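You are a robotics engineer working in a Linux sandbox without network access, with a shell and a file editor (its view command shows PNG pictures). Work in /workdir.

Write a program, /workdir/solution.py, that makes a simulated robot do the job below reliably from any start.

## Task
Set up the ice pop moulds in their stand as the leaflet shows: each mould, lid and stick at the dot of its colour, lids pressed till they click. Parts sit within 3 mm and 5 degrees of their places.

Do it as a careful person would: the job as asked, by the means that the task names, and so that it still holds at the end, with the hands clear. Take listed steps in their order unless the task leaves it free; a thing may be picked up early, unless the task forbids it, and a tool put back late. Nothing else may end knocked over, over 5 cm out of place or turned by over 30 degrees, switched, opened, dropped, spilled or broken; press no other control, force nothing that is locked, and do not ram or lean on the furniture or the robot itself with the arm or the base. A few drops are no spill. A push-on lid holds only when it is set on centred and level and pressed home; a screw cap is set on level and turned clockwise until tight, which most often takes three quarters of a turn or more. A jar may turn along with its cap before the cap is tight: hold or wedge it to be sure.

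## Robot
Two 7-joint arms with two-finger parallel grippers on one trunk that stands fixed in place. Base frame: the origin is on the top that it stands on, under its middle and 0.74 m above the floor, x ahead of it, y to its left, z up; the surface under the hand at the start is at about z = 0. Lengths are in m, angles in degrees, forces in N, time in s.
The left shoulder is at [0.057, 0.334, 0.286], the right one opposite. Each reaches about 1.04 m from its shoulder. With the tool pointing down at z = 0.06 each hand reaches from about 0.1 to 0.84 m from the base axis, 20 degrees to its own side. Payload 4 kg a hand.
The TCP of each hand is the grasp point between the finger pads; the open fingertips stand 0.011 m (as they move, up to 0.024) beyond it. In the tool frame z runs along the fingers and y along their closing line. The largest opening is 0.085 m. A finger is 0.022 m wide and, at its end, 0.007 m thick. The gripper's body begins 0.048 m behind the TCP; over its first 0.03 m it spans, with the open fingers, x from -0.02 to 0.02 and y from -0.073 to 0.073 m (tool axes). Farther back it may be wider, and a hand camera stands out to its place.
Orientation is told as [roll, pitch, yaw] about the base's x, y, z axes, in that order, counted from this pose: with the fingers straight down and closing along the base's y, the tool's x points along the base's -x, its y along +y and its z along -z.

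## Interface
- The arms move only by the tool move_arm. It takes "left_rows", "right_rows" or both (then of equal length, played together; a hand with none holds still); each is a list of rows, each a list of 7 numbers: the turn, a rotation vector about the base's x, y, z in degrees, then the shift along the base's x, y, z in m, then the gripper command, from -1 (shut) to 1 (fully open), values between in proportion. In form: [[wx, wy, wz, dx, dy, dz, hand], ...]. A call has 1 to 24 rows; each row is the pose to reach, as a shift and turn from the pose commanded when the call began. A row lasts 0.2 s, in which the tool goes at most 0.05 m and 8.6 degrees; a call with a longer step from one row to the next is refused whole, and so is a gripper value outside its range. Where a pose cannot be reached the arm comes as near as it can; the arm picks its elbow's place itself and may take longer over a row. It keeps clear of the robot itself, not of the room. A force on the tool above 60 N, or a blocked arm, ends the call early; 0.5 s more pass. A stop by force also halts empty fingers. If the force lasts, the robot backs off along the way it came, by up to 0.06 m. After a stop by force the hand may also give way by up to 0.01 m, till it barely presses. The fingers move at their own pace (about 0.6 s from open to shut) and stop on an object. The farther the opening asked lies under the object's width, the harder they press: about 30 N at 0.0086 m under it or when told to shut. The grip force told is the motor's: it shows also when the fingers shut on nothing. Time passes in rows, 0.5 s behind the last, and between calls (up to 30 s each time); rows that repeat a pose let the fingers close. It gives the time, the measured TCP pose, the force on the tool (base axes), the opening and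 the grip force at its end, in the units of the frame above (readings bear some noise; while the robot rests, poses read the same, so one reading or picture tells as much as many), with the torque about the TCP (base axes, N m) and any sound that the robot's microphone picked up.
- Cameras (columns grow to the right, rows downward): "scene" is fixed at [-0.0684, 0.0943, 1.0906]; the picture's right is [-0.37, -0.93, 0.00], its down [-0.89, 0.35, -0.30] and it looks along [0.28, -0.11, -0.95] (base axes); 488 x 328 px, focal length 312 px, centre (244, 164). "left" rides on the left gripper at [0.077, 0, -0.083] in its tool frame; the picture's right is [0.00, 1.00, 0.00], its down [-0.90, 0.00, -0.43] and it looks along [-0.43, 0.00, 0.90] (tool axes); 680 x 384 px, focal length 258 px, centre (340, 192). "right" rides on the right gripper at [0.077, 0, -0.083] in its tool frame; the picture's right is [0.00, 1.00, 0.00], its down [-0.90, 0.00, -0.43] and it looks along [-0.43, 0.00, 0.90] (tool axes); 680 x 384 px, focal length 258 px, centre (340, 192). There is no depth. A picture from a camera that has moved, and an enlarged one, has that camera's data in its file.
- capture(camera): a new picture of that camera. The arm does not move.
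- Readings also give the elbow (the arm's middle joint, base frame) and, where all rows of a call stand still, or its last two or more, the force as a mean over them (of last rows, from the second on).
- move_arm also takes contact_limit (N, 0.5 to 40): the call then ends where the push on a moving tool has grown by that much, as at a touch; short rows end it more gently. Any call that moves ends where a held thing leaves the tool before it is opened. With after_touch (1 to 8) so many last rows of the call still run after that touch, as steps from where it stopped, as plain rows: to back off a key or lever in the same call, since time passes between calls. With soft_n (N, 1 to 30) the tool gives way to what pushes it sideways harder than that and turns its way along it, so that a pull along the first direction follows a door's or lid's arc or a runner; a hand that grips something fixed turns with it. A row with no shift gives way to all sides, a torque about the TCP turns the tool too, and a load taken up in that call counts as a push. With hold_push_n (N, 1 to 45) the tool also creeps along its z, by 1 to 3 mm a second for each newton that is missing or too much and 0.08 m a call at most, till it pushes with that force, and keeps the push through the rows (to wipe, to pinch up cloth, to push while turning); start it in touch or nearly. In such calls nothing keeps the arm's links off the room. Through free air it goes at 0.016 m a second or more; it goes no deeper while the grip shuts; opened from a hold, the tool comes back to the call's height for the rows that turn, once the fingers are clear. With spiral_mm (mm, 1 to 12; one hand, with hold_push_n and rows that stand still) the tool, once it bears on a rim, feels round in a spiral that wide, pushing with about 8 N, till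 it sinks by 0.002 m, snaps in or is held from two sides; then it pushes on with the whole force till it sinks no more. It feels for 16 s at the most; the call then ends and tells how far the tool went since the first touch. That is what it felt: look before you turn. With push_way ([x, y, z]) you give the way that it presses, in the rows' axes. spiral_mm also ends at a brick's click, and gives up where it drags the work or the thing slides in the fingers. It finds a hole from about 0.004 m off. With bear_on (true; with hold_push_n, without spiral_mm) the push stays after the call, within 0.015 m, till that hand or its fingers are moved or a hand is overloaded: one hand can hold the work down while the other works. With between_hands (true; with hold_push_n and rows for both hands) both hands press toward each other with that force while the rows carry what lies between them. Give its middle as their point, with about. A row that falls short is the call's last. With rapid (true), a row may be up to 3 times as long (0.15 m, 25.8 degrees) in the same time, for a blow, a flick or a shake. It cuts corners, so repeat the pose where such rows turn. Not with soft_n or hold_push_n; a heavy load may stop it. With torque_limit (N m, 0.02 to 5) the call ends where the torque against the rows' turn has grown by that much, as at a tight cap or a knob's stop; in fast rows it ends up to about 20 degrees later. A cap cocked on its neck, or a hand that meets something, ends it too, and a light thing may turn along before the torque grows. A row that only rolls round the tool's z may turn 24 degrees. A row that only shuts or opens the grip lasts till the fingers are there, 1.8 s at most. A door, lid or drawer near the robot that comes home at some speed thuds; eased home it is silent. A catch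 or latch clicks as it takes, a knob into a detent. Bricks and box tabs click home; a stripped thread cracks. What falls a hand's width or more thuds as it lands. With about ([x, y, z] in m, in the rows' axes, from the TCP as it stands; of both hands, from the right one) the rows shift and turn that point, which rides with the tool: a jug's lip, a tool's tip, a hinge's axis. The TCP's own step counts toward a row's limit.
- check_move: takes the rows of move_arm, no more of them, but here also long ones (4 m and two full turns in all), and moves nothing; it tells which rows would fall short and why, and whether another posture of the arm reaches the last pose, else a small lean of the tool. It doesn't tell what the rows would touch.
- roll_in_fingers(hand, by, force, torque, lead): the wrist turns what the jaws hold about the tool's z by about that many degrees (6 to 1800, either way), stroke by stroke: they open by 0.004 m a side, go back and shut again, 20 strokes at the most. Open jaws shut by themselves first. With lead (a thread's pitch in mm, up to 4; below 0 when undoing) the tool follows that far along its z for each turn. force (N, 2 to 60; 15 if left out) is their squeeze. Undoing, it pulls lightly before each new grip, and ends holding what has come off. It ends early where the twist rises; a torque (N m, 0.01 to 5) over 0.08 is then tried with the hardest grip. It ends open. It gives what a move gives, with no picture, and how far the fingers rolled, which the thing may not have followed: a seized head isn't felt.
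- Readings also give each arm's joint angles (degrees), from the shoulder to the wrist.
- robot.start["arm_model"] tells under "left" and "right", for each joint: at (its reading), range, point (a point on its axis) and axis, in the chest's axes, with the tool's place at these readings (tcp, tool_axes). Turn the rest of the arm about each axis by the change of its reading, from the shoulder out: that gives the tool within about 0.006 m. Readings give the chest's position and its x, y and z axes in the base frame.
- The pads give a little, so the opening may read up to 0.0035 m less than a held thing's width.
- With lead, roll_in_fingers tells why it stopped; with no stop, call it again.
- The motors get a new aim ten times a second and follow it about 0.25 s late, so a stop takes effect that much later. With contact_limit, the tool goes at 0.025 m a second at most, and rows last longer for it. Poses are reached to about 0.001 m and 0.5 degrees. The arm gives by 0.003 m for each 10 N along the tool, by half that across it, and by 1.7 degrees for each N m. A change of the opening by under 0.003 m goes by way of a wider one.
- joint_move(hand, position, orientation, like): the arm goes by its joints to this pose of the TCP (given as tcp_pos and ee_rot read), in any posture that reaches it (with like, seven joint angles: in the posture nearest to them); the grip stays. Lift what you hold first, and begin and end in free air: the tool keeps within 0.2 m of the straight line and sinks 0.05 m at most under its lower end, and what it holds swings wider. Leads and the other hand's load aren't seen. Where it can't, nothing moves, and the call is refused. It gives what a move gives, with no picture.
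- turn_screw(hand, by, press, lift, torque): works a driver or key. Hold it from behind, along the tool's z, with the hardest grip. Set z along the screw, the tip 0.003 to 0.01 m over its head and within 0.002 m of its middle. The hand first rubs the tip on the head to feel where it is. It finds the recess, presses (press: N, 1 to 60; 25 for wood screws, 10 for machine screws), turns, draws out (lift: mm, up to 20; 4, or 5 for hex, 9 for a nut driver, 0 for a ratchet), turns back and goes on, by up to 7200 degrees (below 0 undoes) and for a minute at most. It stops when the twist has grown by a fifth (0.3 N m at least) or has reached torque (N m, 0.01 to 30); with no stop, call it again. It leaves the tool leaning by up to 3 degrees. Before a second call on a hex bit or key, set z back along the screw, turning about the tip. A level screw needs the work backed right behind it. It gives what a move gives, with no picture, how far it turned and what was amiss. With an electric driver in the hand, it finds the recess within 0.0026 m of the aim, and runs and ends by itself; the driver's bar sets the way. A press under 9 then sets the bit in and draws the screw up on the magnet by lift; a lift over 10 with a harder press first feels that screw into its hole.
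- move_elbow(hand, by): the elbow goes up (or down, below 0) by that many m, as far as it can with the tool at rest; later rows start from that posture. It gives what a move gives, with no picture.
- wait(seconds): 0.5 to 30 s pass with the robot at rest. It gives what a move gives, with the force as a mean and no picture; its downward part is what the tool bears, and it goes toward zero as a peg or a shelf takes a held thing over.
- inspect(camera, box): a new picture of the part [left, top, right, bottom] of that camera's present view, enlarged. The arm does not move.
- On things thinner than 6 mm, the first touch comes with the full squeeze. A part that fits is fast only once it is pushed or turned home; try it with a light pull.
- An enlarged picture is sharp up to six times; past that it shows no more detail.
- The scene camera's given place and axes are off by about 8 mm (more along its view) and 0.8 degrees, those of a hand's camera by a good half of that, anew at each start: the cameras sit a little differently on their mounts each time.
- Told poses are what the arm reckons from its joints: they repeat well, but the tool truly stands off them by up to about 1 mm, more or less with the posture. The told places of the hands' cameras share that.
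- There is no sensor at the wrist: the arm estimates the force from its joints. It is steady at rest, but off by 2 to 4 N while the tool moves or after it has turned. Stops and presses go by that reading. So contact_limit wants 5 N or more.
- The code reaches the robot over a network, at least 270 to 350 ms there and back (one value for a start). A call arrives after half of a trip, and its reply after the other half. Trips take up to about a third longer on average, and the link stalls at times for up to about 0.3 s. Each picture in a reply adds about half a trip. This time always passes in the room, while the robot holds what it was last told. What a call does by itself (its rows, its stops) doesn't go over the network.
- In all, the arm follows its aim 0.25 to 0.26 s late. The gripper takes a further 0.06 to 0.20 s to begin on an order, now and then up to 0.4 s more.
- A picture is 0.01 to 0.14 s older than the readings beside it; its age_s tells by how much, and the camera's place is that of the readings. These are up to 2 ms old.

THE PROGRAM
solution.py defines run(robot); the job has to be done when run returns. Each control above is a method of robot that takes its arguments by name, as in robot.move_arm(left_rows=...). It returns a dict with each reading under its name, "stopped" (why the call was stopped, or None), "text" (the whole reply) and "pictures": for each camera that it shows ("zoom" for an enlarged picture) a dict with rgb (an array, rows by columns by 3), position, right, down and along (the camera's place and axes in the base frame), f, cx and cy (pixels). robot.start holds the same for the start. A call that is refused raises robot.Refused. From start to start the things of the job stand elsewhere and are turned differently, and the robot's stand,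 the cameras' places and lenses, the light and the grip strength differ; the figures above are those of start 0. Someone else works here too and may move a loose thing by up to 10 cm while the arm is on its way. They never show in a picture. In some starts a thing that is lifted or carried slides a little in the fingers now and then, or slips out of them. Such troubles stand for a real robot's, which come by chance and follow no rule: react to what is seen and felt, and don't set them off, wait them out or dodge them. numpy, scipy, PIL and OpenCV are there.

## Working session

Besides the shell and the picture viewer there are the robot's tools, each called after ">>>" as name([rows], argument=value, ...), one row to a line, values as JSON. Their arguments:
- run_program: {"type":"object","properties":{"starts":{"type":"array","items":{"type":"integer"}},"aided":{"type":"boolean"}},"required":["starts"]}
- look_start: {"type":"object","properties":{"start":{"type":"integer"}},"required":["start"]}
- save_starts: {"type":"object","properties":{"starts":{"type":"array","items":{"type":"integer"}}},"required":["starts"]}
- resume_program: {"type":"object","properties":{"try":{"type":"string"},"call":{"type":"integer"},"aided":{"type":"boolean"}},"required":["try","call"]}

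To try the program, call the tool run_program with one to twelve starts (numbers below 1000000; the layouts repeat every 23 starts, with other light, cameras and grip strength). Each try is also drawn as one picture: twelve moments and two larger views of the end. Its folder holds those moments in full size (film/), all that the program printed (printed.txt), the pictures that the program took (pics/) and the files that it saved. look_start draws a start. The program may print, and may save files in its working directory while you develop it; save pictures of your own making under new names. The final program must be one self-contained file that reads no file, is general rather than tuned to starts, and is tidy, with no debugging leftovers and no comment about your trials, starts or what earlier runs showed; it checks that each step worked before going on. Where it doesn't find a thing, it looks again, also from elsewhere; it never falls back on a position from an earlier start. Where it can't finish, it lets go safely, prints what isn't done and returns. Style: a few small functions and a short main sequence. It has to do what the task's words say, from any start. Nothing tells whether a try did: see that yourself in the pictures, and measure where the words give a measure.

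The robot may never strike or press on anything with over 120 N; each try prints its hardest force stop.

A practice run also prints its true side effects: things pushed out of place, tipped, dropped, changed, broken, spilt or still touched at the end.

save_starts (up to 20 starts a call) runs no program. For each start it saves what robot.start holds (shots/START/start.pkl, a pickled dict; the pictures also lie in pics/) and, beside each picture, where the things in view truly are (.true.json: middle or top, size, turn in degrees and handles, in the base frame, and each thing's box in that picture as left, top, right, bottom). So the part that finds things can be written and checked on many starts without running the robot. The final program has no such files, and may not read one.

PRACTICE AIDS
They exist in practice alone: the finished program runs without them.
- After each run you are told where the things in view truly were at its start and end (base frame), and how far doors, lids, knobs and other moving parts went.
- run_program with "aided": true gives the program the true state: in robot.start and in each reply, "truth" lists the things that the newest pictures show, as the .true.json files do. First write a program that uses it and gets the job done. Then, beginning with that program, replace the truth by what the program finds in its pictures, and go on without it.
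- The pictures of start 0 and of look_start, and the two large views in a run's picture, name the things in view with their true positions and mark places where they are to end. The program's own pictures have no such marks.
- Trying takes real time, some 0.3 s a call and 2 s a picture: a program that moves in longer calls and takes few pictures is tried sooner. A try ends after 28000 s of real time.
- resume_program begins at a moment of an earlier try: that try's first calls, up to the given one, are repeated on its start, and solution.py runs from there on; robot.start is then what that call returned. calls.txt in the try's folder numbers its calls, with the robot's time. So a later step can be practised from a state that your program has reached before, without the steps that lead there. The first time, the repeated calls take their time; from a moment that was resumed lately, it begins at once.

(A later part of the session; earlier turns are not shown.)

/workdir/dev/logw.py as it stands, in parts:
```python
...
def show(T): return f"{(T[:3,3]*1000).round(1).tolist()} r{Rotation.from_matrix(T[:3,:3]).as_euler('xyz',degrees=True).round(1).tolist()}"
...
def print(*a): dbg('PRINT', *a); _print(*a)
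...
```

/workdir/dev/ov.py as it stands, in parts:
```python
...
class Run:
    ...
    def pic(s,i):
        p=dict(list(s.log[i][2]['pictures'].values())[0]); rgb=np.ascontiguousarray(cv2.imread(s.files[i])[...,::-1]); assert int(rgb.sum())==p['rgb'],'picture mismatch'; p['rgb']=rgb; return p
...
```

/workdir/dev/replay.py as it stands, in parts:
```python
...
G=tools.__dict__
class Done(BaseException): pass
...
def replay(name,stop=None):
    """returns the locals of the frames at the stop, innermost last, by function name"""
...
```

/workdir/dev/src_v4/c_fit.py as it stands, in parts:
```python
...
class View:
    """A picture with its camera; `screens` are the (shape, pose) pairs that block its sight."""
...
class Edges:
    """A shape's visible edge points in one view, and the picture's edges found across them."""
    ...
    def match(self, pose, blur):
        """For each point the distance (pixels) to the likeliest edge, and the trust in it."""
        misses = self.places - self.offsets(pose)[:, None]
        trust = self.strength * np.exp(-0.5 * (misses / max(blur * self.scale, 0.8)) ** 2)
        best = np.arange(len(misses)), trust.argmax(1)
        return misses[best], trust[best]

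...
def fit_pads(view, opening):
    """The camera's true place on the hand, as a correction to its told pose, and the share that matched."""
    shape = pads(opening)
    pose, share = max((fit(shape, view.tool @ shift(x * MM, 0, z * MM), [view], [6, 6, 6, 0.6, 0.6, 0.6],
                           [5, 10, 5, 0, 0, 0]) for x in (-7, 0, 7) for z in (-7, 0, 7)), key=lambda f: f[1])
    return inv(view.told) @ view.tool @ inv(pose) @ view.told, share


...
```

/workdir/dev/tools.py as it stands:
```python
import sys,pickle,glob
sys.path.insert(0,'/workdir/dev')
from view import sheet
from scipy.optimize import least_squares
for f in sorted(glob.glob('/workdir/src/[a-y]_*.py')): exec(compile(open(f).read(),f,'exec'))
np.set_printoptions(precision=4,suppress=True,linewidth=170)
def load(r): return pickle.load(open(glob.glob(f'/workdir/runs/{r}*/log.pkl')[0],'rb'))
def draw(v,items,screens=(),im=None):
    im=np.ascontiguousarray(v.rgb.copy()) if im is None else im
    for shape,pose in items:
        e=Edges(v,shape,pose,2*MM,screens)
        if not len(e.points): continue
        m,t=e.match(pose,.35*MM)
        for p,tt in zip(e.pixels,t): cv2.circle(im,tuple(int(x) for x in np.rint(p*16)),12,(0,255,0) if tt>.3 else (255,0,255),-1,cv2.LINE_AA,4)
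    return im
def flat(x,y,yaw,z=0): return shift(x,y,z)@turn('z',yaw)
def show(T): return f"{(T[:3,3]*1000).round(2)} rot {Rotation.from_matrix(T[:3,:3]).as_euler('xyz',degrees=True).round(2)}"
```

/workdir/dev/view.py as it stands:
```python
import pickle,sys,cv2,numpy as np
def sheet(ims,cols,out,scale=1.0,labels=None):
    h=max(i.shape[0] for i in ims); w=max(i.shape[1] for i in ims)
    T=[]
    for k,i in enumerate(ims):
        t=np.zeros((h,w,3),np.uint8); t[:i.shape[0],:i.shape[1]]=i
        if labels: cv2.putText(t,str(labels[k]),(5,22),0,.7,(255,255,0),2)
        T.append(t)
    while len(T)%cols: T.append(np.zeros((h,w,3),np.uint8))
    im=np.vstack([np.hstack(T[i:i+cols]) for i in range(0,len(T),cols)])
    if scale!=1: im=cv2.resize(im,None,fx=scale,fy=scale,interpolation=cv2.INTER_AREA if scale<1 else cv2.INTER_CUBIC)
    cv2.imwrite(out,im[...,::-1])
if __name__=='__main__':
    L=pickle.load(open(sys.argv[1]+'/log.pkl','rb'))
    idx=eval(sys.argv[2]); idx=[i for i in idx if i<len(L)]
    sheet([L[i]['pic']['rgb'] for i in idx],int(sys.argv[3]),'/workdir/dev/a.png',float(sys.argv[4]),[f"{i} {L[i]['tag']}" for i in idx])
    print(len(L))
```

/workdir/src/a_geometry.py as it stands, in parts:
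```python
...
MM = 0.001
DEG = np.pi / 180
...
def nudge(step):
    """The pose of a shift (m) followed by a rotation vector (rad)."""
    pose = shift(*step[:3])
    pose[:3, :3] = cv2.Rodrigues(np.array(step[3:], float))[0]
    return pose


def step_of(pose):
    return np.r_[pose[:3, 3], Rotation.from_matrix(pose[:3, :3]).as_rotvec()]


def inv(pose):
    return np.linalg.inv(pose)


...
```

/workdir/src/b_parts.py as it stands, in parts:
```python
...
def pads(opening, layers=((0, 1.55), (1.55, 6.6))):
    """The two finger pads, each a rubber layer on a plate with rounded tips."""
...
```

```bash
cd /workdir && cat src/c_fit.py
```

```text
# ---------------------------------------------------------------- pictures

WOOD, LIGHT, GREY, DARK, TABLE, OTHER = range(6, 12)
HUES = [(-22, 13, 0.3), (13, 37, 0.4), (37, 75, 0.33), (85, 165, 0.27), (200, 235, 0.36), (245, 315, 0.25)]
TABLE_RGB = np.array([97.0, 112.0, 130.0])


class View:
    """A picture with its camera; `screens` are the (shape, pose) pairs that block its sight."""

    def __init__(self, picture):
        self.rgb = np.asarray(picture["rgb"])
        self.f = picture["f"]
        self.centre = np.array([picture["cx"], picture["cy"]]) - 0.5
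        axes = np.array([picture["right"], picture["down"], picture["along"]], float).T
        self.told = shift(*picture["position"])
        self.told[:3, :3] = Rotation.from_matrix(axes).as_matrix()
        self.camera, self.tool = self.told, self.told @ inv(MOUNT)
        self.smooth = cv2.GaussianBlur(self.rgb.astype(np.float32), (0, 0), 0.8)
        self.screens, self.labels = [], None

    def classify(self, balance):
        """Labels each pixel with a part's colour, or as WOOD, LIGHT, GREY, DARK, TABLE or OTHER."""
        colours = cv2.GaussianBlur(self.rgb.astype(np.float32), (0, 0), 0.5) * np.float32(balance / 255)
        hue, saturation, value = cv2.split(cv2.cvtColor(colours, cv2.COLOR_RGB2HSV))
        hue = (hue + 30) % 360 - 30
        self.labels = np.full(hue.shape, OTHER, np.uint8)
        self.labels[(abs(hue - 212) < 22) & (saturation > 0.15)] = TABLE
        self.labels[saturation < 0.17] = np.select([value > 0.5, value > 0.36], [LIGHT, GREY], DARK)[saturation < 0.17]
        for label, (low, high, least) in enumerate(HUES):
            self.labels[(hue >= low) & (hue < high) & (saturation > least) & (value > 0.1)] = label
        self.labels[(abs(hue - 33) < 4.5) & (abs(saturation - 0.38) < 0.14)] = WOOD

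    def silhouette(self, bodies):
        """The pixels that some (shape, pose) pairs cover."""
        mask = np.zeros(self.rgb.shape[:2], np.uint8)
        frame = np.float32([[0, 0], [1, 0], [1, 1], [0, 1]]) * np.float32(mask.shape[::-1]) * 1.2 - 20
        for shape, pose in bodies:
            for solid in shape.solids:
                points = apply(pose, solid.points)
                depth = (points - self.camera[:3, 3]) @ self.camera[:3, 2] - 5 * MM
                i, j = np.nonzero((depth[:, None] > 0) & (depth <= 0))
                cuts = points[i] + (points[j] - points[i]) * (depth[i] / (depth[i] - depth[j]))[:, None]
                pixels = self.project(np.vstack([points[depth > 0], cuts]))
                if len(pixels):
                    hull = np.float32(cv2.convexHull(np.float32(pixels)))
                    area, hull = cv2.intersectConvexConvex(hull, frame)
                    if area > 0:
                        cv2.fillConvexPoly(mask, np.rint(hull * 4).astype(np.int32), 1, shift=2)
        return mask > 0

    def project(self, points):
        local = apply(inv(self.camera), points)
        return self.f * local[..., :2] / np.maximum(local[..., 2:], 1e-3) + self.centre

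    def holds(self, pixels, border=0):
        size = np.array(self.rgb.shape[1::-1])
        return ((pixels >= border) & (pixels <= size - 1 - border)).all(-1)

    def shows(self, points, screens=()):
        """Which of the points lie in the picture with nothing known in front of them."""
        eye, free = self.camera[:3, 3], self.holds(self.project(points), 3)
        rays = unit(points - eye)
        for shape, pose in [*self.screens, *screens]:
            near = free & (np.linalg.norm(np.cross(rays, apply(pose, shape.middle) - eye), axis=1) < shape.radius)
            if near.any():
                free[near] = ~shape.hides(apply(inv(pose), eye), apply(inv(pose), points[near]), 0.7 * MM)
        return free

    def labels_at(self, points, screens=()):
        columns, rows = np.rint(self.project(points[self.shows(points, screens)])).astype(int).T
        return self.labels[rows, columns]

    def sample(self, image, pixels):
        pixels = pixels.astype(np.float32)
        return cv2.remap(image, pixels[..., 0], pixels[..., 1], cv2.INTER_LINEAR,
                         borderMode=cv2.BORDER_REPLICATE)


class Edges:
    """A shape's visible edge points in one view, and the picture's edges found across them."""

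    def __init__(self, view, shape, pose, reach, screens=()):
        self.view = view
        eye = view.camera[:3, 3]
        points, directions = shape.edges(apply(inv(pose), eye))
        keep = view.shows(apply(pose, points), screens)
        self.points, directions = points[keep], directions[keep]
        self.pixels = view.project(apply(pose, self.points))
        tangents = unit(view.project(apply(pose, self.points + 0.2 * MM * directions)) - self.pixels)
        self.normals = tangents[:, ::-1] * [1, -1]
        self.scale = view.f / np.linalg.norm(apply(pose, shape.middle) - eye)
        self.span = int(np.clip(reach * self.scale, 3, 90)) + 2
        self.strength, self.places = self.peaks(tangents)

    def peaks(self, tangents):
        offsets = np.arange(-self.span, self.span + 1.0)
        if not len(self.points):
            return np.zeros((2, 0, len(offsets)))
        lines = self.pixels[:, None] + offsets[:, None] * self.normals[:, None]
        stride = np.clip(0.4 * MM * self.scale, 0.7, 2.0)
        colours = np.mean([self.view.sample(self.view.smooth, lines + k * stride * tangents[:, None])
                           for k in (-1, 0, 1)], axis=0)
        slope = np.linalg.norm(np.gradient(colours, axis=1), axis=2)
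        before, after = np.roll(slope, 1, axis=1), np.roll(slope, -1, axis=1)
        peak = (slope >= maximum_filter1d(slope, 3, axis=1)) & self.view.holds(lines, 1)
        peak[:, [0, -1]] = False
        fine = 0.5 * (after - before) / np.maximum(2 * slope - before - after, 1e-6)
        strength = slope ** 2 / (slope ** 2 + 3.0 ** 2) * (0.7 + 0.3 * np.minimum(slope / 20, 1))
        return np.where(peak, strength, 0.0), offsets + np.where(peak, fine, 0.0)

    def offsets(self, pose):
        """How far (pixels) each point lies off its starting place when the shape is at `pose`."""
        return ((self.view.project(apply(pose, self.points)) - self.pixels) * self.normals).sum(1)

    def slopes(self, pose, frame):
        """How the offsets change as the shape moves along and about the axes of `frame`."""
        points, camera = apply(pose, self.points), self.view.camera
        local = apply(inv(camera), points)
        across = np.c_[self.normals, -(self.normals * local[:, :2]).sum(1) / local[:, 2]] * self.view.f / local[:, 2:]
        across = across @ camera[:3, :3].T @ frame[:3, :3]
        return np.c_[across, np.cross(apply(inv(frame), points), across)]

    def match(self, pose, blur):
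        """For each point the distance (pixels) to the likeliest edge, and the trust in it."""
        misses = self.places - self.offsets(pose)[:, None]
        trust = self.strength * np.exp(-0.5 * (misses / max(blur * self.scale, 0.8)) ** 2)
        best = np.arange(len(misses)), trust.argmax(1)
        return misses[best], trust[best]

    def votes(self, pose, frame, steps, blur):
        """The support that the picture gives to each of many small steps from `pose`."""
        width = max(blur * self.scale, 0.8)
        field = np.minimum(gaussian_filter1d(self.strength, width, axis=1, mode="constant") * width * 2.5, 1)
        field[:, [0, -1]] = 0
        columns = np.float32(steps) @ np.float32(self.slopes(pose, frame).T) + (self.span + 0.5)
        columns = np.clip(columns, 0, 2 * self.span).astype(np.int32)
        return np.float32(field).take(columns + np.arange(len(field)) * field.shape[1]).sum(1)


def fit(shape, pose, views, spread, search=None, screens=(), frame=None):
    """Lays the shape's edges on those of the views.

    Returns its pose and the share of its edges that matched, among those of the direction that matched worst.
    `spread` is how far the pose may stray and `search` how far to look first, both as three
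    shifts (mm) and three turns (degrees) in `frame`, or else in the shape's own frame.
    """
    units = np.array([MM] * 3 + [DEG] * 3)
    frame = pose if frame is None else frame
    offset = inv(frame) @ pose
    if search is not None:
        search = np.array(search) * units
        arms = apply(offset, shape.points)
        travel = np.r_[search[:3], search[3:] * [np.abs(np.delete(arms, k, 1)).max() for k in range(3)]].max()
        count = 17 if np.count_nonzero(search) <= 3 else 9
        for zoom in (1.0, 3.0 / count):
            steps = np.stack(np.meshgrid(*[np.linspace(-s, s, count) * zoom if s else 0.0 for s in search]), -1)
            steps = steps.reshape(-1, 6)
            votes = sum(Edges(v, shape, frame @ offset, 1.5 * zoom * travel, screens)
                        .votes(frame @ offset, frame, steps, zoom * travel / count) for v in views)
            frame = frame @ nudge(steps[np.argmax(votes - 1e-3 * np.linalg.norm(steps, axis=1))])
    start, stiffness = frame, 1 / np.maximum(np.array(spread) * units, 1e-7) ** 2
    for blurs in ([0.8, 0.8, 0.6, 0.5], [0.4, 0.3, 0.3, 0.2]):
        edges = [Edges(v, shape, frame @ offset, 2.5 * MM, screens) for v in views]
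        for blur in blurs:
            normal, pull = np.diag(stiffness), -stiffness * step_of(inv(start) @ frame)
            for e in edges:
                misses, trust = e.match(frame @ offset, blur * MM)
                slopes = e.slopes(frame @ offset, frame)
                weighted = slopes.T * trust / (1.0 + (0.5 * MM * e.scale) ** 2)
                normal, pull = normal + weighted @ slopes, pull + weighted @ misses
            frame = frame @ nudge(np.linalg.solve(normal, pull))
    matched = np.concatenate([e.match(frame @ offset, 0.35 * MM)[1] for e in edges]) > 0.3
    weights = (np.vstack([e.normals for e in edges]) @ ring(0, 2000, 2000, 1000)[:12, :2].T) ** 2
    return frame @ offset, (matched @ weights / np.maximum(weights.sum(0), 10)).min()


def best_fit(fits):
    """The first of the (pose, share) pairs, unless it leaves doubt and a later one is clearly better."""
    best, bar = None, -1.0
    for pose, share in fits:
        if share > bar:
            best, bar = (pose, share), share + (0.06 if best is None else 0.0)
        if best[1] > 0.9:
            break
    return best


def fit_pads(view, opening):
    """The camera's true place on the hand, as a correction to its told pose, and the share that matched."""
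    shape = pads(opening)
    pose, share = max((fit(shape, view.tool @ shift(x * MM, 0, z * MM), [view], [6, 6, 6, 0.6, 0.6, 0.6],
                           [5, 10, 5, 0, 0, 0]) for x in (-7, 0, 7) for z in (-7, 0, 7)), key=lambda f: f[1])
    return inv(view.told) @ view.tool @ inv(pose) @ view.told, share


def calibrate(correction, fixed, loose, views):
    """Refines a camera's correction by things of known pose and by things that lie on the table.

    `fixed` holds (shape, pose, view) triples and `loose` (shape, pose) pairs that `views` show.
    """
    start, poses = correction, [pose for _, pose in loose]
    spread = np.array([4, 4, 4, 0.5, 0.5, 0.5] + [50, 50, 0.3, 0.1, 0.1, 10] * len(loose))
    stiffness = 1 / (spread * np.tile([MM] * 3 + [DEG] * 3, len(loose) + 1)) ** 2
    for blur in (2.5, 1.5, 1.0, 0.6, 0.4, 0.3):
        strayed = [inv(start) @ correction] + [inv(a) @ b for (_, a), b in zip(loose, poses)]
        normal, pull = np.diag(stiffness), -stiffness * np.concatenate([step_of(s) for s in strayed])
        sights = [(*sight, 0) for sight in fixed]
        sights += [(loose[i][0], pose, view, i + 1) for i, pose in enumerate(poses) for view in views]
        for shape, pose, view, index in sights:
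            view.camera = view.told @ correction
            edges = Edges(view, shape, pose, 5 * MM)
            misses, trust = edges.match(pose, (blur if index else 0.3) * MM)
            slopes = np.zeros((len(misses), len(spread)))
            slopes[:, 6 * index:6 * index + 6] = edges.slopes(pose, pose)
            slopes[:, :6] = -edges.slopes(pose, view.camera)
            weighted = slopes.T * trust / (1.0 + (0.5 * MM * edges.scale) ** 2)
            normal, pull = normal + weighted @ slopes, pull + weighted @ misses
        steps = np.linalg.solve(normal, pull).reshape(-1, 6)
        correction = correction @ nudge(steps[0])
        poses = [pose @ nudge(step) for pose, step in zip(poses, steps[1:])]
    return correction
```

```bash
cd /workdir/dev && for r in ../runs/02[234]_*; do echo -n "$(basename $r) "; grep -E "fit_pads|calibrate" $r/notes.txt | sed -E 's/^\[[0-9]+ t[0-9]+\] //; s/ r\[[^]]*\]//; s/fit_pads/P/; s/calibrate/C/' | tr '\n' ' '; echo; done; cat ov.py; sed -n 1,60p logw.py | cut -c1-200
```

```text
022_start200 P [-0.1, 4.0, 2.5] 0.88 P [-1.9, 4.0, 1.8] 0.81 C [-0.1, 4.2, 2.4] C [-2.1, 3.6, 1.8] 
022_start201 P [0.8, 4.0, -8.8] 0.89 P [-4.0, -3.7, 0.2] 0.85 C [1.0, 3.9, -8.6] C [-3.9, -3.4, 0.1] 
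022_start202 P [1.2, -4.0, 0.6] 0.88 P [0.3, 5.6, 2.1] 0.87 C [1.3, -4.0, 0.7] C [0.3, 5.0, 2.3] 
022_start203 P [1.5, 4.2, 3.3] 0.90 P [-0.4, 4.8, -3.2] 0.87 C [1.7, 4.1, 3.4] C [-0.1, 4.5, -3.3] 
022_start204 P [-1.6, 1.5, 6.7] 0.90 P [-2.0, 0.7, -0.3] 0.88 C [-1.6, 1.6, 6.8] C [-2.1, 0.4, -0.3] 
022_start205 P [3.9, -1.8, -0.1] 0.90 P [1.2, 4.9, 11.7] 0.87 C [4.0, -1.8, -0.0] C [1.4, 4.7, 11.8] 
022_start206 P [2.5, 2.5, -4.7] 0.88 P [1.3, -0.3, 2.2] 0.83 C [2.5, 2.5, -4.6] C [1.1, -0.3, 2.2] 
022_start207 P [-1.0, 3.2, 10.2] 0.92 P [-2.6, 0.6, -2.0] 0.84 C [-0.9, 3.2, 10.2] C [-3.0, 0.5, -1.9] 
022_start208 P [1.9, 3.3, 6.7] 0.90 P [7.9, 0.7, 4.3] 0.87 C [1.7, 3.1, 6.8] C [7.8, 0.6, 4.3] 
022_start209 P [-5.3, 2.4, 2.6] 0.87 P [-0.5, 3.2, 11.0] 0.90 C [-5.3, 2.0, 2.9] C [-0.6, 3.0, 10.9] 
022_start210 P [0.2, -4.1, -1.4] 0.89 P [4.6, -2.4, -0.8] 0.86 C [0.1, -4.3, -1.3] C [4.6, -2.5, -0.8] 
022_start211 P [-5.8, -0.7, 0.2] 0.89 P [0.8, -0.6, -0.7] 0.78 C [-5.6, -1.3, 0.4] C [0.9, -0.7, -0.8] 
023_start212 P [-0.4, -2.2, -1.0] 0.88 P [-2.2, -0.6, -2.0] 0.89 C [-0.3, -2.5, -0.9] C [-2.5, -0.8, -2.0] 
023_start213 P [-1.5, 1.9, -2.7] 0.89 P [2.1, 1.8, 0.0] 0.80 C [-1.4, 1.4, -2.5] C [2.1, 2.1, -0.1] 
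023_start214 P [7.4, -1.5, -4.3] 0.85 P [-0.8, 3.0, 1.5] 0.78 C [7.6, -1.5, -4.2] C [-1.0, 3.3, 1.3] 
023_start215 P [0.6, -1.3, -1.1] 0.88 P [-0.6, -0.8, -2.9] 0.74 P [-0.8, -0.7, -2.9] 0.88 C [0.9, -1.5, -1.0] C [-0.6, -1.1, -2.8] 
023_start216 P [0.5, -4.7, 6.4] 0.87 P [0.2, -0.9, -2.1] 0.85 C [0.7, -4.9, 6.5] C [0.2, -1.3, -1.9] 
023_start217 P [-1.5, 5.4, -10.7] 0.90 P [-7.4, -0.7, 0.3] 0.89 C [-1.4, 5.4, -10.8] C [-7.5, -0.9, 0.3] 
023_start218 P [0.5, -1.4, -0.2] 0.88 P [-0.4, -5.3, -5.5] 0.76 C [0.7, -1.8, -0.1] C [-0.1, -5.7, -5.3] 
023_start219 P [-0.9, 1.9, -5.2] 0.89 P [2.4, 0.6, 0.2] 0.82 C [-0.8, 1.8, -5.1] C [2.3, 0.4, 0.3] 
023_start220 P [0.9, 2.1, -2.2] 0.87 P [4.8, 1.4, -6.6] 0.85 C [1.1, 1.5, -2.2] C [4.9, 1.4, -6.6] 
023_start221 P [-0.2, 1.4, -8.7] 0.88 P [-1.0, 2.0, -0.7] 0.83 C [-0.2, 1.0, -8.4] C [-1.2, 1.9, -0.7] 
023_start222 P [-2.3, -1.3, -7.1] 0.87 P [-0.6, 2.8, -7.4] 0.78 C [-2.5, -1.5, -7.0] C [-0.6, 2.4, -7.4] 
023_start223 P [-1.8, -1.8, -1.8] 0.88 P [-2.5, -0.9, -5.2] 0.79 C [-1.8, -2.4, -1.5] C [-2.7, -1.0, -5.1] 
024_start224 P [4.8, 5.4, 2.1] 0.90 P [-3.8, 1.5, -0.7] 0.83 C [4.7, 4.8, 2.3] C [-4.1, 1.3, -0.7] 
024_start225 P [3.0, -3.3, 5.3] 0.88 P [4.3, -3.9, 4.9] 0.84 C [3.1, -3.4, 5.4] C [4.4, -4.1, 5.0] 
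024_start226 P [-0.7, 5.4, -0.3] 0.88 P [-3.8, -0.4, -5.4] 0.90 C [-0.6, 5.2, -0.2] C [-4.0, -0.3, -5.4] 
024_start227 P [2.4, -0.9, -10.0] 0.86 P [-0.8, 4.7, 1.2] 0.87 C [2.4, -1.3, -9.8] C [-0.8, 4.4, 1.3] 
024_start228 P [-3.4, -1.2, -3.6] 0.90 P [2.0, 2.1, -1.5] 0.78 C [-3.4, -1.5, -3.5] C [1.8, 2.1, -1.5] 
024_start229 P [-0.1, 1.3, 12.1] 0.92 P [3.1, 2.2, 7.3] 0.82 C [0.1, 1.3, 12.1] C [3.1, 1.8, 7.5] 
024_start230 P [2.0, 5.4, -6.6] 0.89 P [-2.7, 0.4, 10.4] 0.89 C [2.1, 5.1, -6.4] C [-2.7, 0.3, 10.4] 
024_start231 P [-0.1, -2.9, -6.9] 0.88 P [3.5, -0.7, -10.3] 0.75 C [-0.1, -2.8, -6.9] C [3.4, 0.5, -13.0] 
024_start232 P [-2.8, -4.3, 3.8] 0.88 P [-0.6, 0.1, 9.0] 0.90 C [-2.7, -4.5, 3.8] C [-0.5, 0.1, 9.0] 
024_start233 P [0.9, 2.0, 1.8] 0.90 P [0.5, -0.5, 1.1] 0.77 C [1.1, 1.7, 1.9] C [0.6, -1.0, 1.2] 
024_start234 P [1.9, 0.1, 5.9] 0.90 P [-3.8, 2.8, 0.7] 0.91 C [1.5, 0.4, 5.6] C [-3.8, 2.6, 0.8] 
024_start235 P [2.5, -0.7, 8.2] 0.90 P [6.8, 1.6, 9.4] 0.82 C [2.3, -0.9, 8.2] C [6.8, 1.5, 9.4] 
from tools import *
class Run:
    def __init__(s,name):
        s.dir=sorted(glob.glob(f'/workdir/runs/*{name}'))[-1]; s.d=pickle.load(open(s.dir+'/log.pkl','rb')); s.log=s.d['log']
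        fs=[f for f in sorted(glob.glob(s.dir+'/pics/*.png'),key=lambda f:int(f.split('/')[-1].split('_')[0])) if '/000_' not in f]
        idx=[i for i,l in enumerate(s.log) if l[0] in('capture','inspect') and isinstance(l[2],dict)]
        s.files=dict(zip(idx,fs)); s.complete=len(idx)==len(fs)
    def pic(s,i):
        p=dict(list(s.log[i][2]['pictures'].values())[0]); rgb=np.ascontiguousarray(cv2.imread(s.files[i])[...,::-1]); assert int(rgb.sum())==p['rgb'],'picture mismatch'; p['rgb']=rgb; return p
    def start(s):
        st=dict(s.d['start']); st['pictures']={k:{**p,'rgb':np.ascontiguousarray(cv2.imread(f'{s.dir}/pics/000_{k}.png')[...,::-1])} for k,p in st['pictures'].items()}; return st
    def overlay(s,n,gamma=.75):
        i=max(k for k in s.files if k<n); v=View(s.pic(i)); im=np.ascontiguousarray((255*(v.rgb/255.)**gamma).astype(np.uint8))
        for m,name,pose,share,cam in s.d['fits']:
            if m==i+1 and name!='other' and np.abs(cam-v.told).max()<.03: v.camera=cam; draw(v,[(globals()[name],pose)],im=im)
        return im
if __name__=='__main__':
    r=Run(sys.argv[1]); ns=eval(sys.argv[2]); cols=int(sys.argv[3]) if len(sys.argv)>3 else 3
    if isinstance(ns,range): ns=[i+1 for i in r.files if i+1 in ns]
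    sheet([r.overlay(n) for n in ns],cols,'/workdir/dev/a.png',float(sys.argv[4]) if len(sys.argv)>4 else 1.0,ns)


# ==== development logging
import pickle, time, traceback
LOG = []; NOTES = []; CLOCK = [0.0]
def show(T): return f"{(T[:3,3]*1000).round(1).tolist()} r{Rotation.from_matrix(T[:3,:3]).as_euler('xyz',degrees=True).round(1).tolist()}"
def dbg(*a): NOTES.append(f"[{len(LOG)} t{CLOCK[0]:.0f}] " + ' '.join(str(x) for x in a))
def strip(r):
    if not isinstance(r, dict): return r
    r = dict(r)
    if r.get('pictures'): r['pictures'] = {k: {**p, 'rgb': int(np.asarray(p['rgb']).sum())} for k, p in r['pictures'].items()}
    return r
class Spy:
    def __init__(s, robot): s.robot = robot; s.start = robot.start; s.Refused = robot.Refused
    def __getattr__(s, name):
        def call(**kw):
            try: r = getattr(s.robot, name)(**kw)
            except s.Refused as e:
                LOG.append((name, kw, ('refused', str(e)))); dbg('REFUSED', name, e); raise
            LOG.append((name, kw, strip(r))); CLOCK[0] = r.get('t', CLOCK[0])
            if name in ('move_arm', 'joint_move', 'wait'):
                odd = [l for l in r['text'].split('\n') if not l.startswith(('t:', 'left_', 'right_', 'chest', 'left joints allow', 'right joints allow', 'stops so far', 'hardest press')) and l.strip(
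                h = kw.get('hand') or ('left' if 'left_rows' in kw else 'right')
                if r['stopped'] or odd or 'contact_limit' in kw: dbg('   ', h, kw.get('contact_limit'), r['stopped'], odd, r[h + '_tcp_pos'], 'F', r[h + '_force'], 'w', r[h + '_opening'])
            return r
        return call
def trace(name, fmt, owner=None):
    f = getattr(owner, name) if owner else globals()[name]
    def g(*a, **k):
        r = f(*a, **k)
        try:
            m = fmt(r, *a, **k)
            if m: dbg(name, m)
        except Exception as e: dbg(name, 'fmt', repr(e))
        return r
    setattr(owner, name, g) if owner else globals().__setitem__(name, g)
NAMES = {id(v): k for k, v in list(globals().items()) if isinstance(v, Shape)}
FITS = []; QUIET = []
def _fit(r, shape, pose, views, spread, search=None, screens=(), frame=None):
    if len(views) < 4 and len(LOG) > 25 and not QUIET:
        FITS.append((len(LOG), NAMES[id(shape)], r[0], r[1], views[-1].camera))
        return f"{NAMES[id(shape)]} v{len(views)} {r[1]:.2f} d{show(inv(pose) @ r[0])}"
class _N(dict):
    def __contains__(s, k): return True
    def __missing__(s, k): return 'other'
NAMES = _N(NAMES)
trace('fit', _fit)
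trace('fit_pads', lambda r, *a: f"{show(r[0])} {r[1]:.2f}")
trace('calibrate', lambda r, *a: show(r))
trace('locate', lambda r, s, t, *a, **k: f"{t.name} {None if r is None else show(r)}", Scene)
trace('examine', lambda r, s, t, g: f"{t.name} guess {show(g)} -> {None if r is None else show(r)}", Scene)
trace('review', lambda r, s, v: f"v{len(v)} missing {[t.name for t in s.missing()]}", Scene)
trace('stray_paint', lambda r, t, *a: f"{t.name} {np.round(r,3).tolist()}")
trace('choose', lambda r, s, p, *a: f"==== {p.name} {r[0].space.hand.name} w{r[0].grasp.width*1000:.0f} o{r[0].opening*1000:.0f} lean{tilt_of(r[0].grasp.tool@DOWN):.0f} cost{r[0].cost:.1f} at {show(p.
trace('measure_load', lambda r, h, *a: f"{show(h.held)} q{h.joints.round().tolist()}")
_any = any_pose
def any_pose(thing, guess, views, screens, namesakes):
    QUIET.append(1); r = _any(thing, guess, views, screens, namesakes); QUIET.pop()
    if r is not None:
        p, share = fit(thing.shape, r, views, [.01] * 6, None, screens); dbg('any_pose', len(views), f'{share:.2f} paint {thing.paint_seen(r, views, screens)[0]:.2f} tilt {tilt_of(r):.0f} low {thing.s
```

```bash
cd /workdir/dev && cat tools.py | head -60; cat > pd.py <<'E'
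from ov import *
def closeups(name):
    r=Run(name); out=[]
    for i,(n,kw,rep) in enumerate(r.log[:45]):
        if n=='inspect':
            h=kw['camera']; op=[l[2][h+'_opening'] for l in r.log[:i] if isinstance(l[2],dict) and h+'_opening' in l[2]][-1]
            v=View(r.pic(i)); 
            if i<38 and abs(op-.05)<.003: out.append((h,v,op))
    return out
if __name__=='__main__':
    ims=[]
    for name in sys.argv[1:]:
        for h,v,op in closeups(name):
            c,s=fit_pads(v,op); print(name,h,v.rgb.shape,(c[:3,3]*1000).round(1),s)
            im=np.ascontiguousarray((255*(v.rgb/255.)**.6).astype(np.uint8)); ims.append(im.copy()); v.camera=v.told@c; draw(v,[(pads(op),v.tool)],im=im); ims.append(im)
    sheet(ims,2,'/workdir/dev/a.png',1.0,list(range(len(ims))))
E
python3 pd.py 024_start231
```

```text
import sys,pickle,glob
sys.path.insert(0,'/workdir/dev')
from view import sheet
from scipy.optimize import least_squares
for f in sorted(glob.glob('/workdir/src/[a-y]_*.py')): exec(compile(open(f).read(),f,'exec'))
np.set_printoptions(precision=4,suppress=True,linewidth=170)
def load(r): return pickle.load(open(glob.glob(f'/workdir/runs/{r}*/log.pkl')[0],'rb'))
def draw(v,items,screens=(),im=None):
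    im=np.ascontiguousarray(v.rgb.copy()) if im is None else im
    for shape,pose in items:
        e=Edges(v,shape,pose,2*MM,screens)
        if not len(e.points): continue
        m,t=e.match(pose,.35*MM)
        for p,tt in zip(e.pixels,t): cv2.circle(im,tuple(int(x) for x in np.rint(p*16)),12,(0,255,0) if tt>.3 else (255,0,255),-1,cv2.LINE_AA,4)
    return im
def flat(x,y,yaw,z=0): return shift(x,y,z)@turn('z',yaw)
def show(T): return f"{(T[:3,3]*1000).round(2)} rot {Rotation.from_matrix(T[:3,:3]).as_euler('xyz',degrees=True).round(2)}"
024_start231 left (384, 680, 3) [-0.1 -2.9 -6.9] 0.8819178266790071
024_start231 right (384, 680, 3) [  3.5  -0.7 -10.3] 0.7515582528074534
```

View /workdir/dev/a.png

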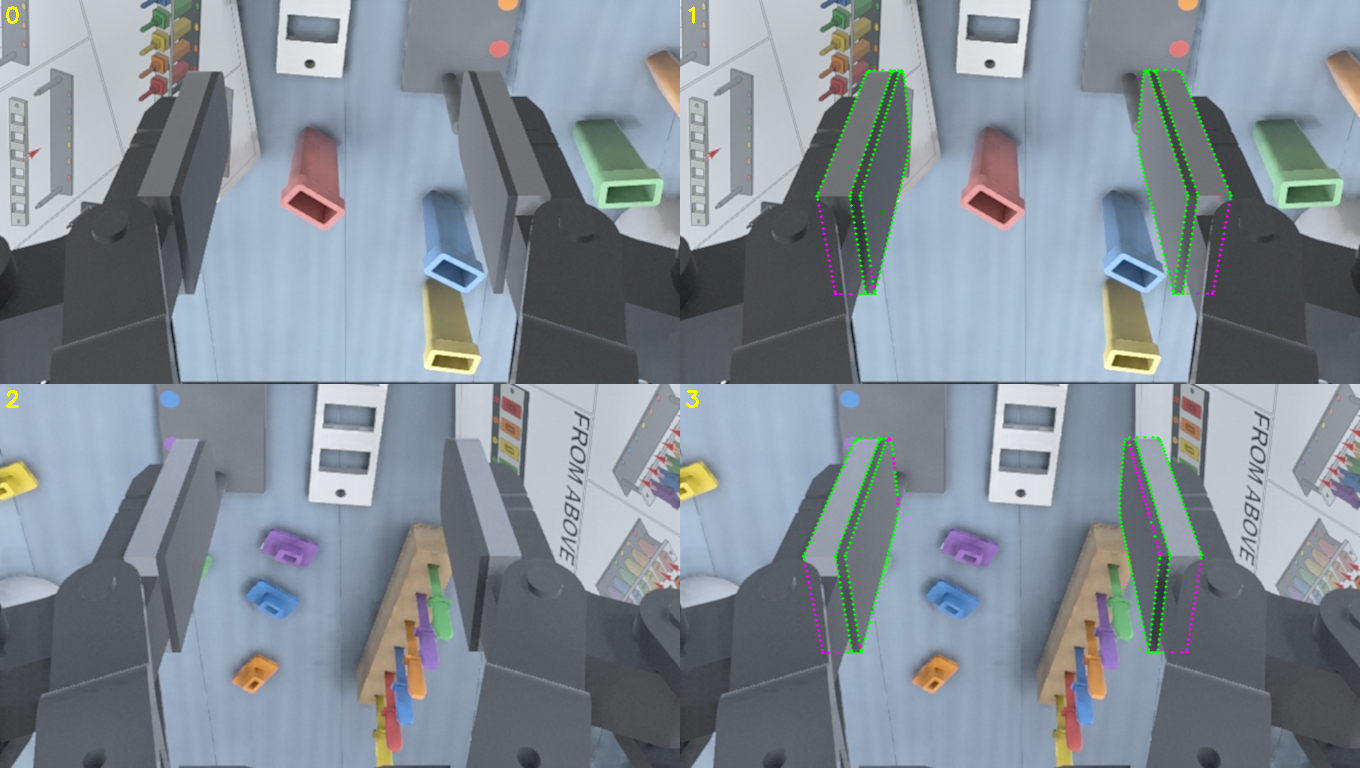

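```bash
cd /workdir/dev && cat replay.py | head -50; sed -n 60,100p logw.py | cut -c1-160 | head -20
```

```text
import tools
from ov import *
G=tools.__dict__
class Done(BaseException): pass
class Replay:
    class Refused(Exception): pass
    def __init__(s,run,stop=None): s.r=run; s.start=run.start(); s.i=0; s.stop=len(run.log) if stop is None else stop
    def __getattr__(s,name):
        def call(**kw):
            if s.i>=s.stop or s.r.log[s.i][0]!=name: raise Done(f'{s.i} {name}')
            rep=s.r.log[s.i][2]; s.i+=1
            if isinstance(rep,tuple): raise s.Refused(rep[1])
            rep=dict(rep)
            if name in('capture','inspect'): rep['pictures']={k:s.r.pic(s.i-1) for k in rep['pictures']}
            return rep
        return call
def replay(name,stop=None):
    """returns the locals of the frames at the stop, innermost last, by function name"""
    robot=Replay(Run(name),stop)
    try: G['run'](robot)
    except (Done,Exception) as e:
        print('stopped',robot.i,repr(e)); tb=e.__traceback__; fr={}
        while tb: fr[tb.tb_frame.f_code.co_name]=dict(tb.tb_frame.f_locals); tb=tb.tb_next
        return fr
        p, share = fit(thing.shape, r, views, [.01] * 6, None, screens); dbg('any_pose', len(views), f'{share:.2f} paint {thing.paint_seen(r, views, screens)[0]
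    return r
_print = print
def print(*a): dbg('PRINT', *a); _print(*a)
_run = run
def run(robot):
    t0 = time.time(); c0 = time.process_time()
    try: _run(Spy(robot))
    except Exception: dbg(traceback.format_exc()); _print(traceback.format_exc()[-600:])
    finally:
        if 'REPLAY' not in globals():
            pickle.dump(dict(start=strip(robot.start), log=LOG, fits=FITS, states=STATES), open('log.pkl', 'wb')); open('notes.txt', 'w').write('\n'.join(NOTES)
        _print(f"t {CLOCK[0]:.0f} real {time.time()-t0:.0f} cpu {time.process_time()-c0:.0f} calls {len(LOG)}")
TRUTH = {}
_call = Spy.__getattr__
def _getattr(s, name):
    call = _call(s, name)
    def c(**kw):
        r = call(**kw)
        if name in ('capture', 'inspect'):
```

```bash
cd /workdir/dev && cat > cal.py <<'E'
from replay import *
import copy
def grab(name):
    got=[]
    orig=G['calibrate']
    def spy(c,fixed,loose,views):
        got.append((c,fixed,loose,views))
        if len(got)==2: raise Done('cal')
        return orig(c,fixed,loose,views)
    G['calibrate']=spy
    try: replay(name)
    finally: G['calibrate']=orig
    return got
if __name__=='__main__':
    import os
    for name in sys.argv[1:]:
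        got=grab(name); pickle.dump([(c,[(None,p,v.__dict__) for s,p,v in f],[(s is G['PLATE'],p) for s,p in l],[v.__dict__ for v in vs]) for c,f,l,vs in got] ,open(f'/tmp/cal_{name}.pkl','wb')) if 0 else None
        c,fixed,loose,views=got[1]
        print(show(c)); print(show(G['calibrate'](c,fixed,loose,views)))
        print('no loose',show(G['calibrate'](c,fixed,[],views)))
        print('plate',show(G['calibrate'](c,fixed,loose[:1],views)))
        print('stand',show(G['calibrate'](c,fixed,loose[1:],views)))
        s,p,v=fixed[0]; print(np.abs(p-v.tool).max(), len(v.screens), s.points.max(0), pads(.05).points.max(0))
E
python3 cal.py 024_start231
```

```text
stopped 35 Done('cal')
[  3.45  -0.74 -10.28] rot [ 0.03 -0.12  0.2 ]
[  3.39   0.46 -12.97] rot [ 0.04 -0.08  0.2 ]
no loose [  3.49  -0.7  -10.3 ] rot [ 0.06 -0.13  0.21]
plate [  3.41  -0.62 -10.9 ] rot [ 0.01 -0.09  0.19]
stand [  3.38  -0.76 -10.58] rot [ 0.01 -0.1   0.13]
0.0 0 [0.011  0.0315 0.0213] [0.011  0.0316 0.0213]
```

```bash
cd /workdir/dev && cat > cal2.py <<'E'
from cal import *
def cal_new(correction, close_up, loose, views, weight=1.0, verbose=False, blurs=(2.5, 1.5, 1.0, 0.6, 0.4, 0.3)):
    start, poses = correction, [pose for _, pose in loose]
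    spread = np.array([4, 4, 4, 0.5, 0.5, 0.5] + [50, 50, 0.3, 0.1, 0.1, 10] * len(loose))
    stiffness = np.diag(1 / (spread * np.tile([MM] * 3 + [DEG] * 3, len(loose) + 1)) ** 2)
    shape,pose,view=close_up
    view.camera=view.told@correction
    e=Edges(view,shape,pose,5*MM); m,t=e.match(pose,.3*MM); sl=e.slopes(pose,view.camera)
    stiffness[:6,:6]+=weight*(sl.T*t/(1+(.5*MM*e.scale)**2))@sl
    for blur in blurs:
        strayed = [inv(start) @ correction] + [inv(a) @ b for (_, a), b in zip(loose, poses)]
        normal, pull = stiffness, -stiffness @ np.concatenate([step_of(s) for s in strayed])
        sh=[]
        for i,pose in enumerate(poses):
          for view in views:
            shape,index=loose[i][0],i+1
            view.camera = view.told @ correction
            edges = Edges(view, shape, pose, 5 * MM)
            misses, trust = edges.match(pose, blur * MM)
            slopes = np.zeros((len(misses), len(spread)))
            slopes[:, 6 * index:6 * index + 6] = edges.slopes(pose, pose)
            slopes[:, :6] = -edges.slopes(pose, view.camera)
            weighted = slopes.T * trust / (1.0 + (0.5 * MM * edges.scale) ** 2)
            normal, pull = normal + weighted @ slopes, pull + weighted @ misses
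            sh.append(f'{(trust>.3).sum()}/{len(trust)}')
        steps = np.linalg.solve(normal, pull).reshape(-1, 6)
        correction = correction @ nudge(steps[0])
        poses = [pose @ nudge(step) for pose, step in zip(poses, steps[1:])]
        if verbose: print(blur,show(correction),' '.join(sh),[show(p) for p in poses])
    return correction
if __name__=='__main__':
    got=grab(sys.argv[1]); c,fixed,loose,views=got[1]
    cal_new(c,fixed[0],loose,views,verbose=True)
    cal_new(c,fixed[0],loose,views,4,verbose=True)
    cc=cal_new(c,fixed[0],loose,views,4)
    ims=[]
    for v in views:
        v.camera=v.told@cc; ims.append(draw(v,loose))
    sheet(ims,2,'/workdir/dev/a.png',1.0,list(range(len(ims))))
E
python3 cal2.py 024_start231 | cut -c1-250
```

```text
stopped 35 Done('cal')
2.5 [  3.43  -0.72 -10.88] rot [ 0.01 -0.1   0.19] 61/64 592/594 587/590 592/594 28/46 507/581 462/565 430/474 ['[395.9  -27.75  -2.05] rot [ 0.   -0.01 84.35]', '[275.13 -10.25  -1.07] rot [  0.08  -0.06 -93.18]']
1.5 [  3.43  -0.73 -10.9 ] rot [ 0.   -0.1   0.19] 59/65 591/594 583/590 591/594 19/47 446/581 409/568 373/474 ['[395.93 -27.76  -2.06] rot [ 0.   -0.02 84.36]', '[275.39 -10.33  -1.24] rot [  0.06  -0.1  -93.16]']
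1.0 [  3.43  -0.74 -10.91] rot [-0.   -0.1   0.18] 59/65 594/594 582/590 592/594 18/47 462/581 405/571 382/475 ['[395.92 -27.76  -2.04] rot [ 0.   -0.03 84.36]', '[275.5  -10.37  -1.3 ] rot [  0.04  -0.11 -93.16]']
0.6 [  3.43  -0.74 -10.91] rot [-0.01 -0.1   0.18] 59/65 593/594 581/590 592/594 18/48 468/581 408/573 385/474 ['[395.92 -27.75  -2.03] rot [ 0.   -0.02 84.37]', '[275.56 -10.4   -1.32] rot [  0.03  -0.12 -93.17]']
0.4 [  3.43  -0.75 -10.9 ] rot [-0.01 -0.1   0.18] 59/65 593/594 581/590 593/594 19/48 468/581 411/573 387/474 ['[395.92 -27.75  -2.03] rot [ 0.   -0.02 84.37]', '[275.59 -10.41  -1.32] rot [  0.03  -0.12 -93.17]']
0.3 [  3.43  -0.75 -10.9 ] rot [-0.01 -0.1   0.18] 59/65 593/594 581/590 593/594 19/48 471/581 413/574 391/474 ['[395.92 -27.75  -2.02] rot [ 0.   -0.03 84.37]', '[275.61 -10.41  -1.33] rot [  0.03  -0.12 -93.17]']
2.5 [  3.41  -0.73 -10.46] rot [ 0.03 -0.1   0.19] 61/64 592/594 587/590 592/594 28/46 507/581 462/565 430/474 ['[395.89 -27.75  -2.29] rot [ 0.   -0.   84.35]', '[275.17 -10.26  -1.28] rot [  0.09  -0.07 -93.18]']
1.5 [  3.42  -0.76 -10.45] rot [ 0.02 -0.1   0.19] 59/65 590/594 582/590 587/594 19/47 444/581 411/570 373/475 ['[395.91 -27.77  -2.28] rot [ 0.   -0.01 84.36]', '[275.45 -10.35  -1.38] rot [  0.07  -0.11 -93.16]']
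1.0 [  3.42  -0.77 -10.45] rot [ 0.01 -0.1   0.18] 59/65 593/594 581/590 591/594 18/47 462/581 407/574 383/474 ['[395.9  -27.77  -2.25] rot [ 0.   -0.01 84.37]', '[275.56 -10.41  -1.43] rot [  0.05  -0.13 -93.16]']
0.6 [  3.41  -0.78 -10.45] rot [ 0.01 -0.1   0.18] 59/65 593/594 580/590 591/594 19/47 468/581 409/576 387/474 ['[395.9  -27.77  -2.24] rot [ 0.   -0.01 84.37]', '[275.62 -10.43  -1.45] rot [  0.03  -0.13 -93.17]']
0.4 [  3.41  -0.78 -10.44] rot [ 0.01 -0.1   0.18] 59/65 593/594 580/590 591/594 19/47 466/581 409/576 390/474 ['[395.89 -27.76  -2.23] rot [ 0.   -0.01 84.37]', '[275.66 -10.45  -1.45] rot [  0.03  -0.14 -93.17]']
0.3 [  3.41  -0.78 -10.44] rot [ 0.01 -0.1   0.18] 58/65 593/594 580/590 591/594 19/47 467/581 410/576 394/474 ['[395.89 -27.76  -2.22] rot [ 0.   -0.01 84.37]', '[275.68 -10.45  -1.44] rot [  0.03  -0.13 -93.17]']
```

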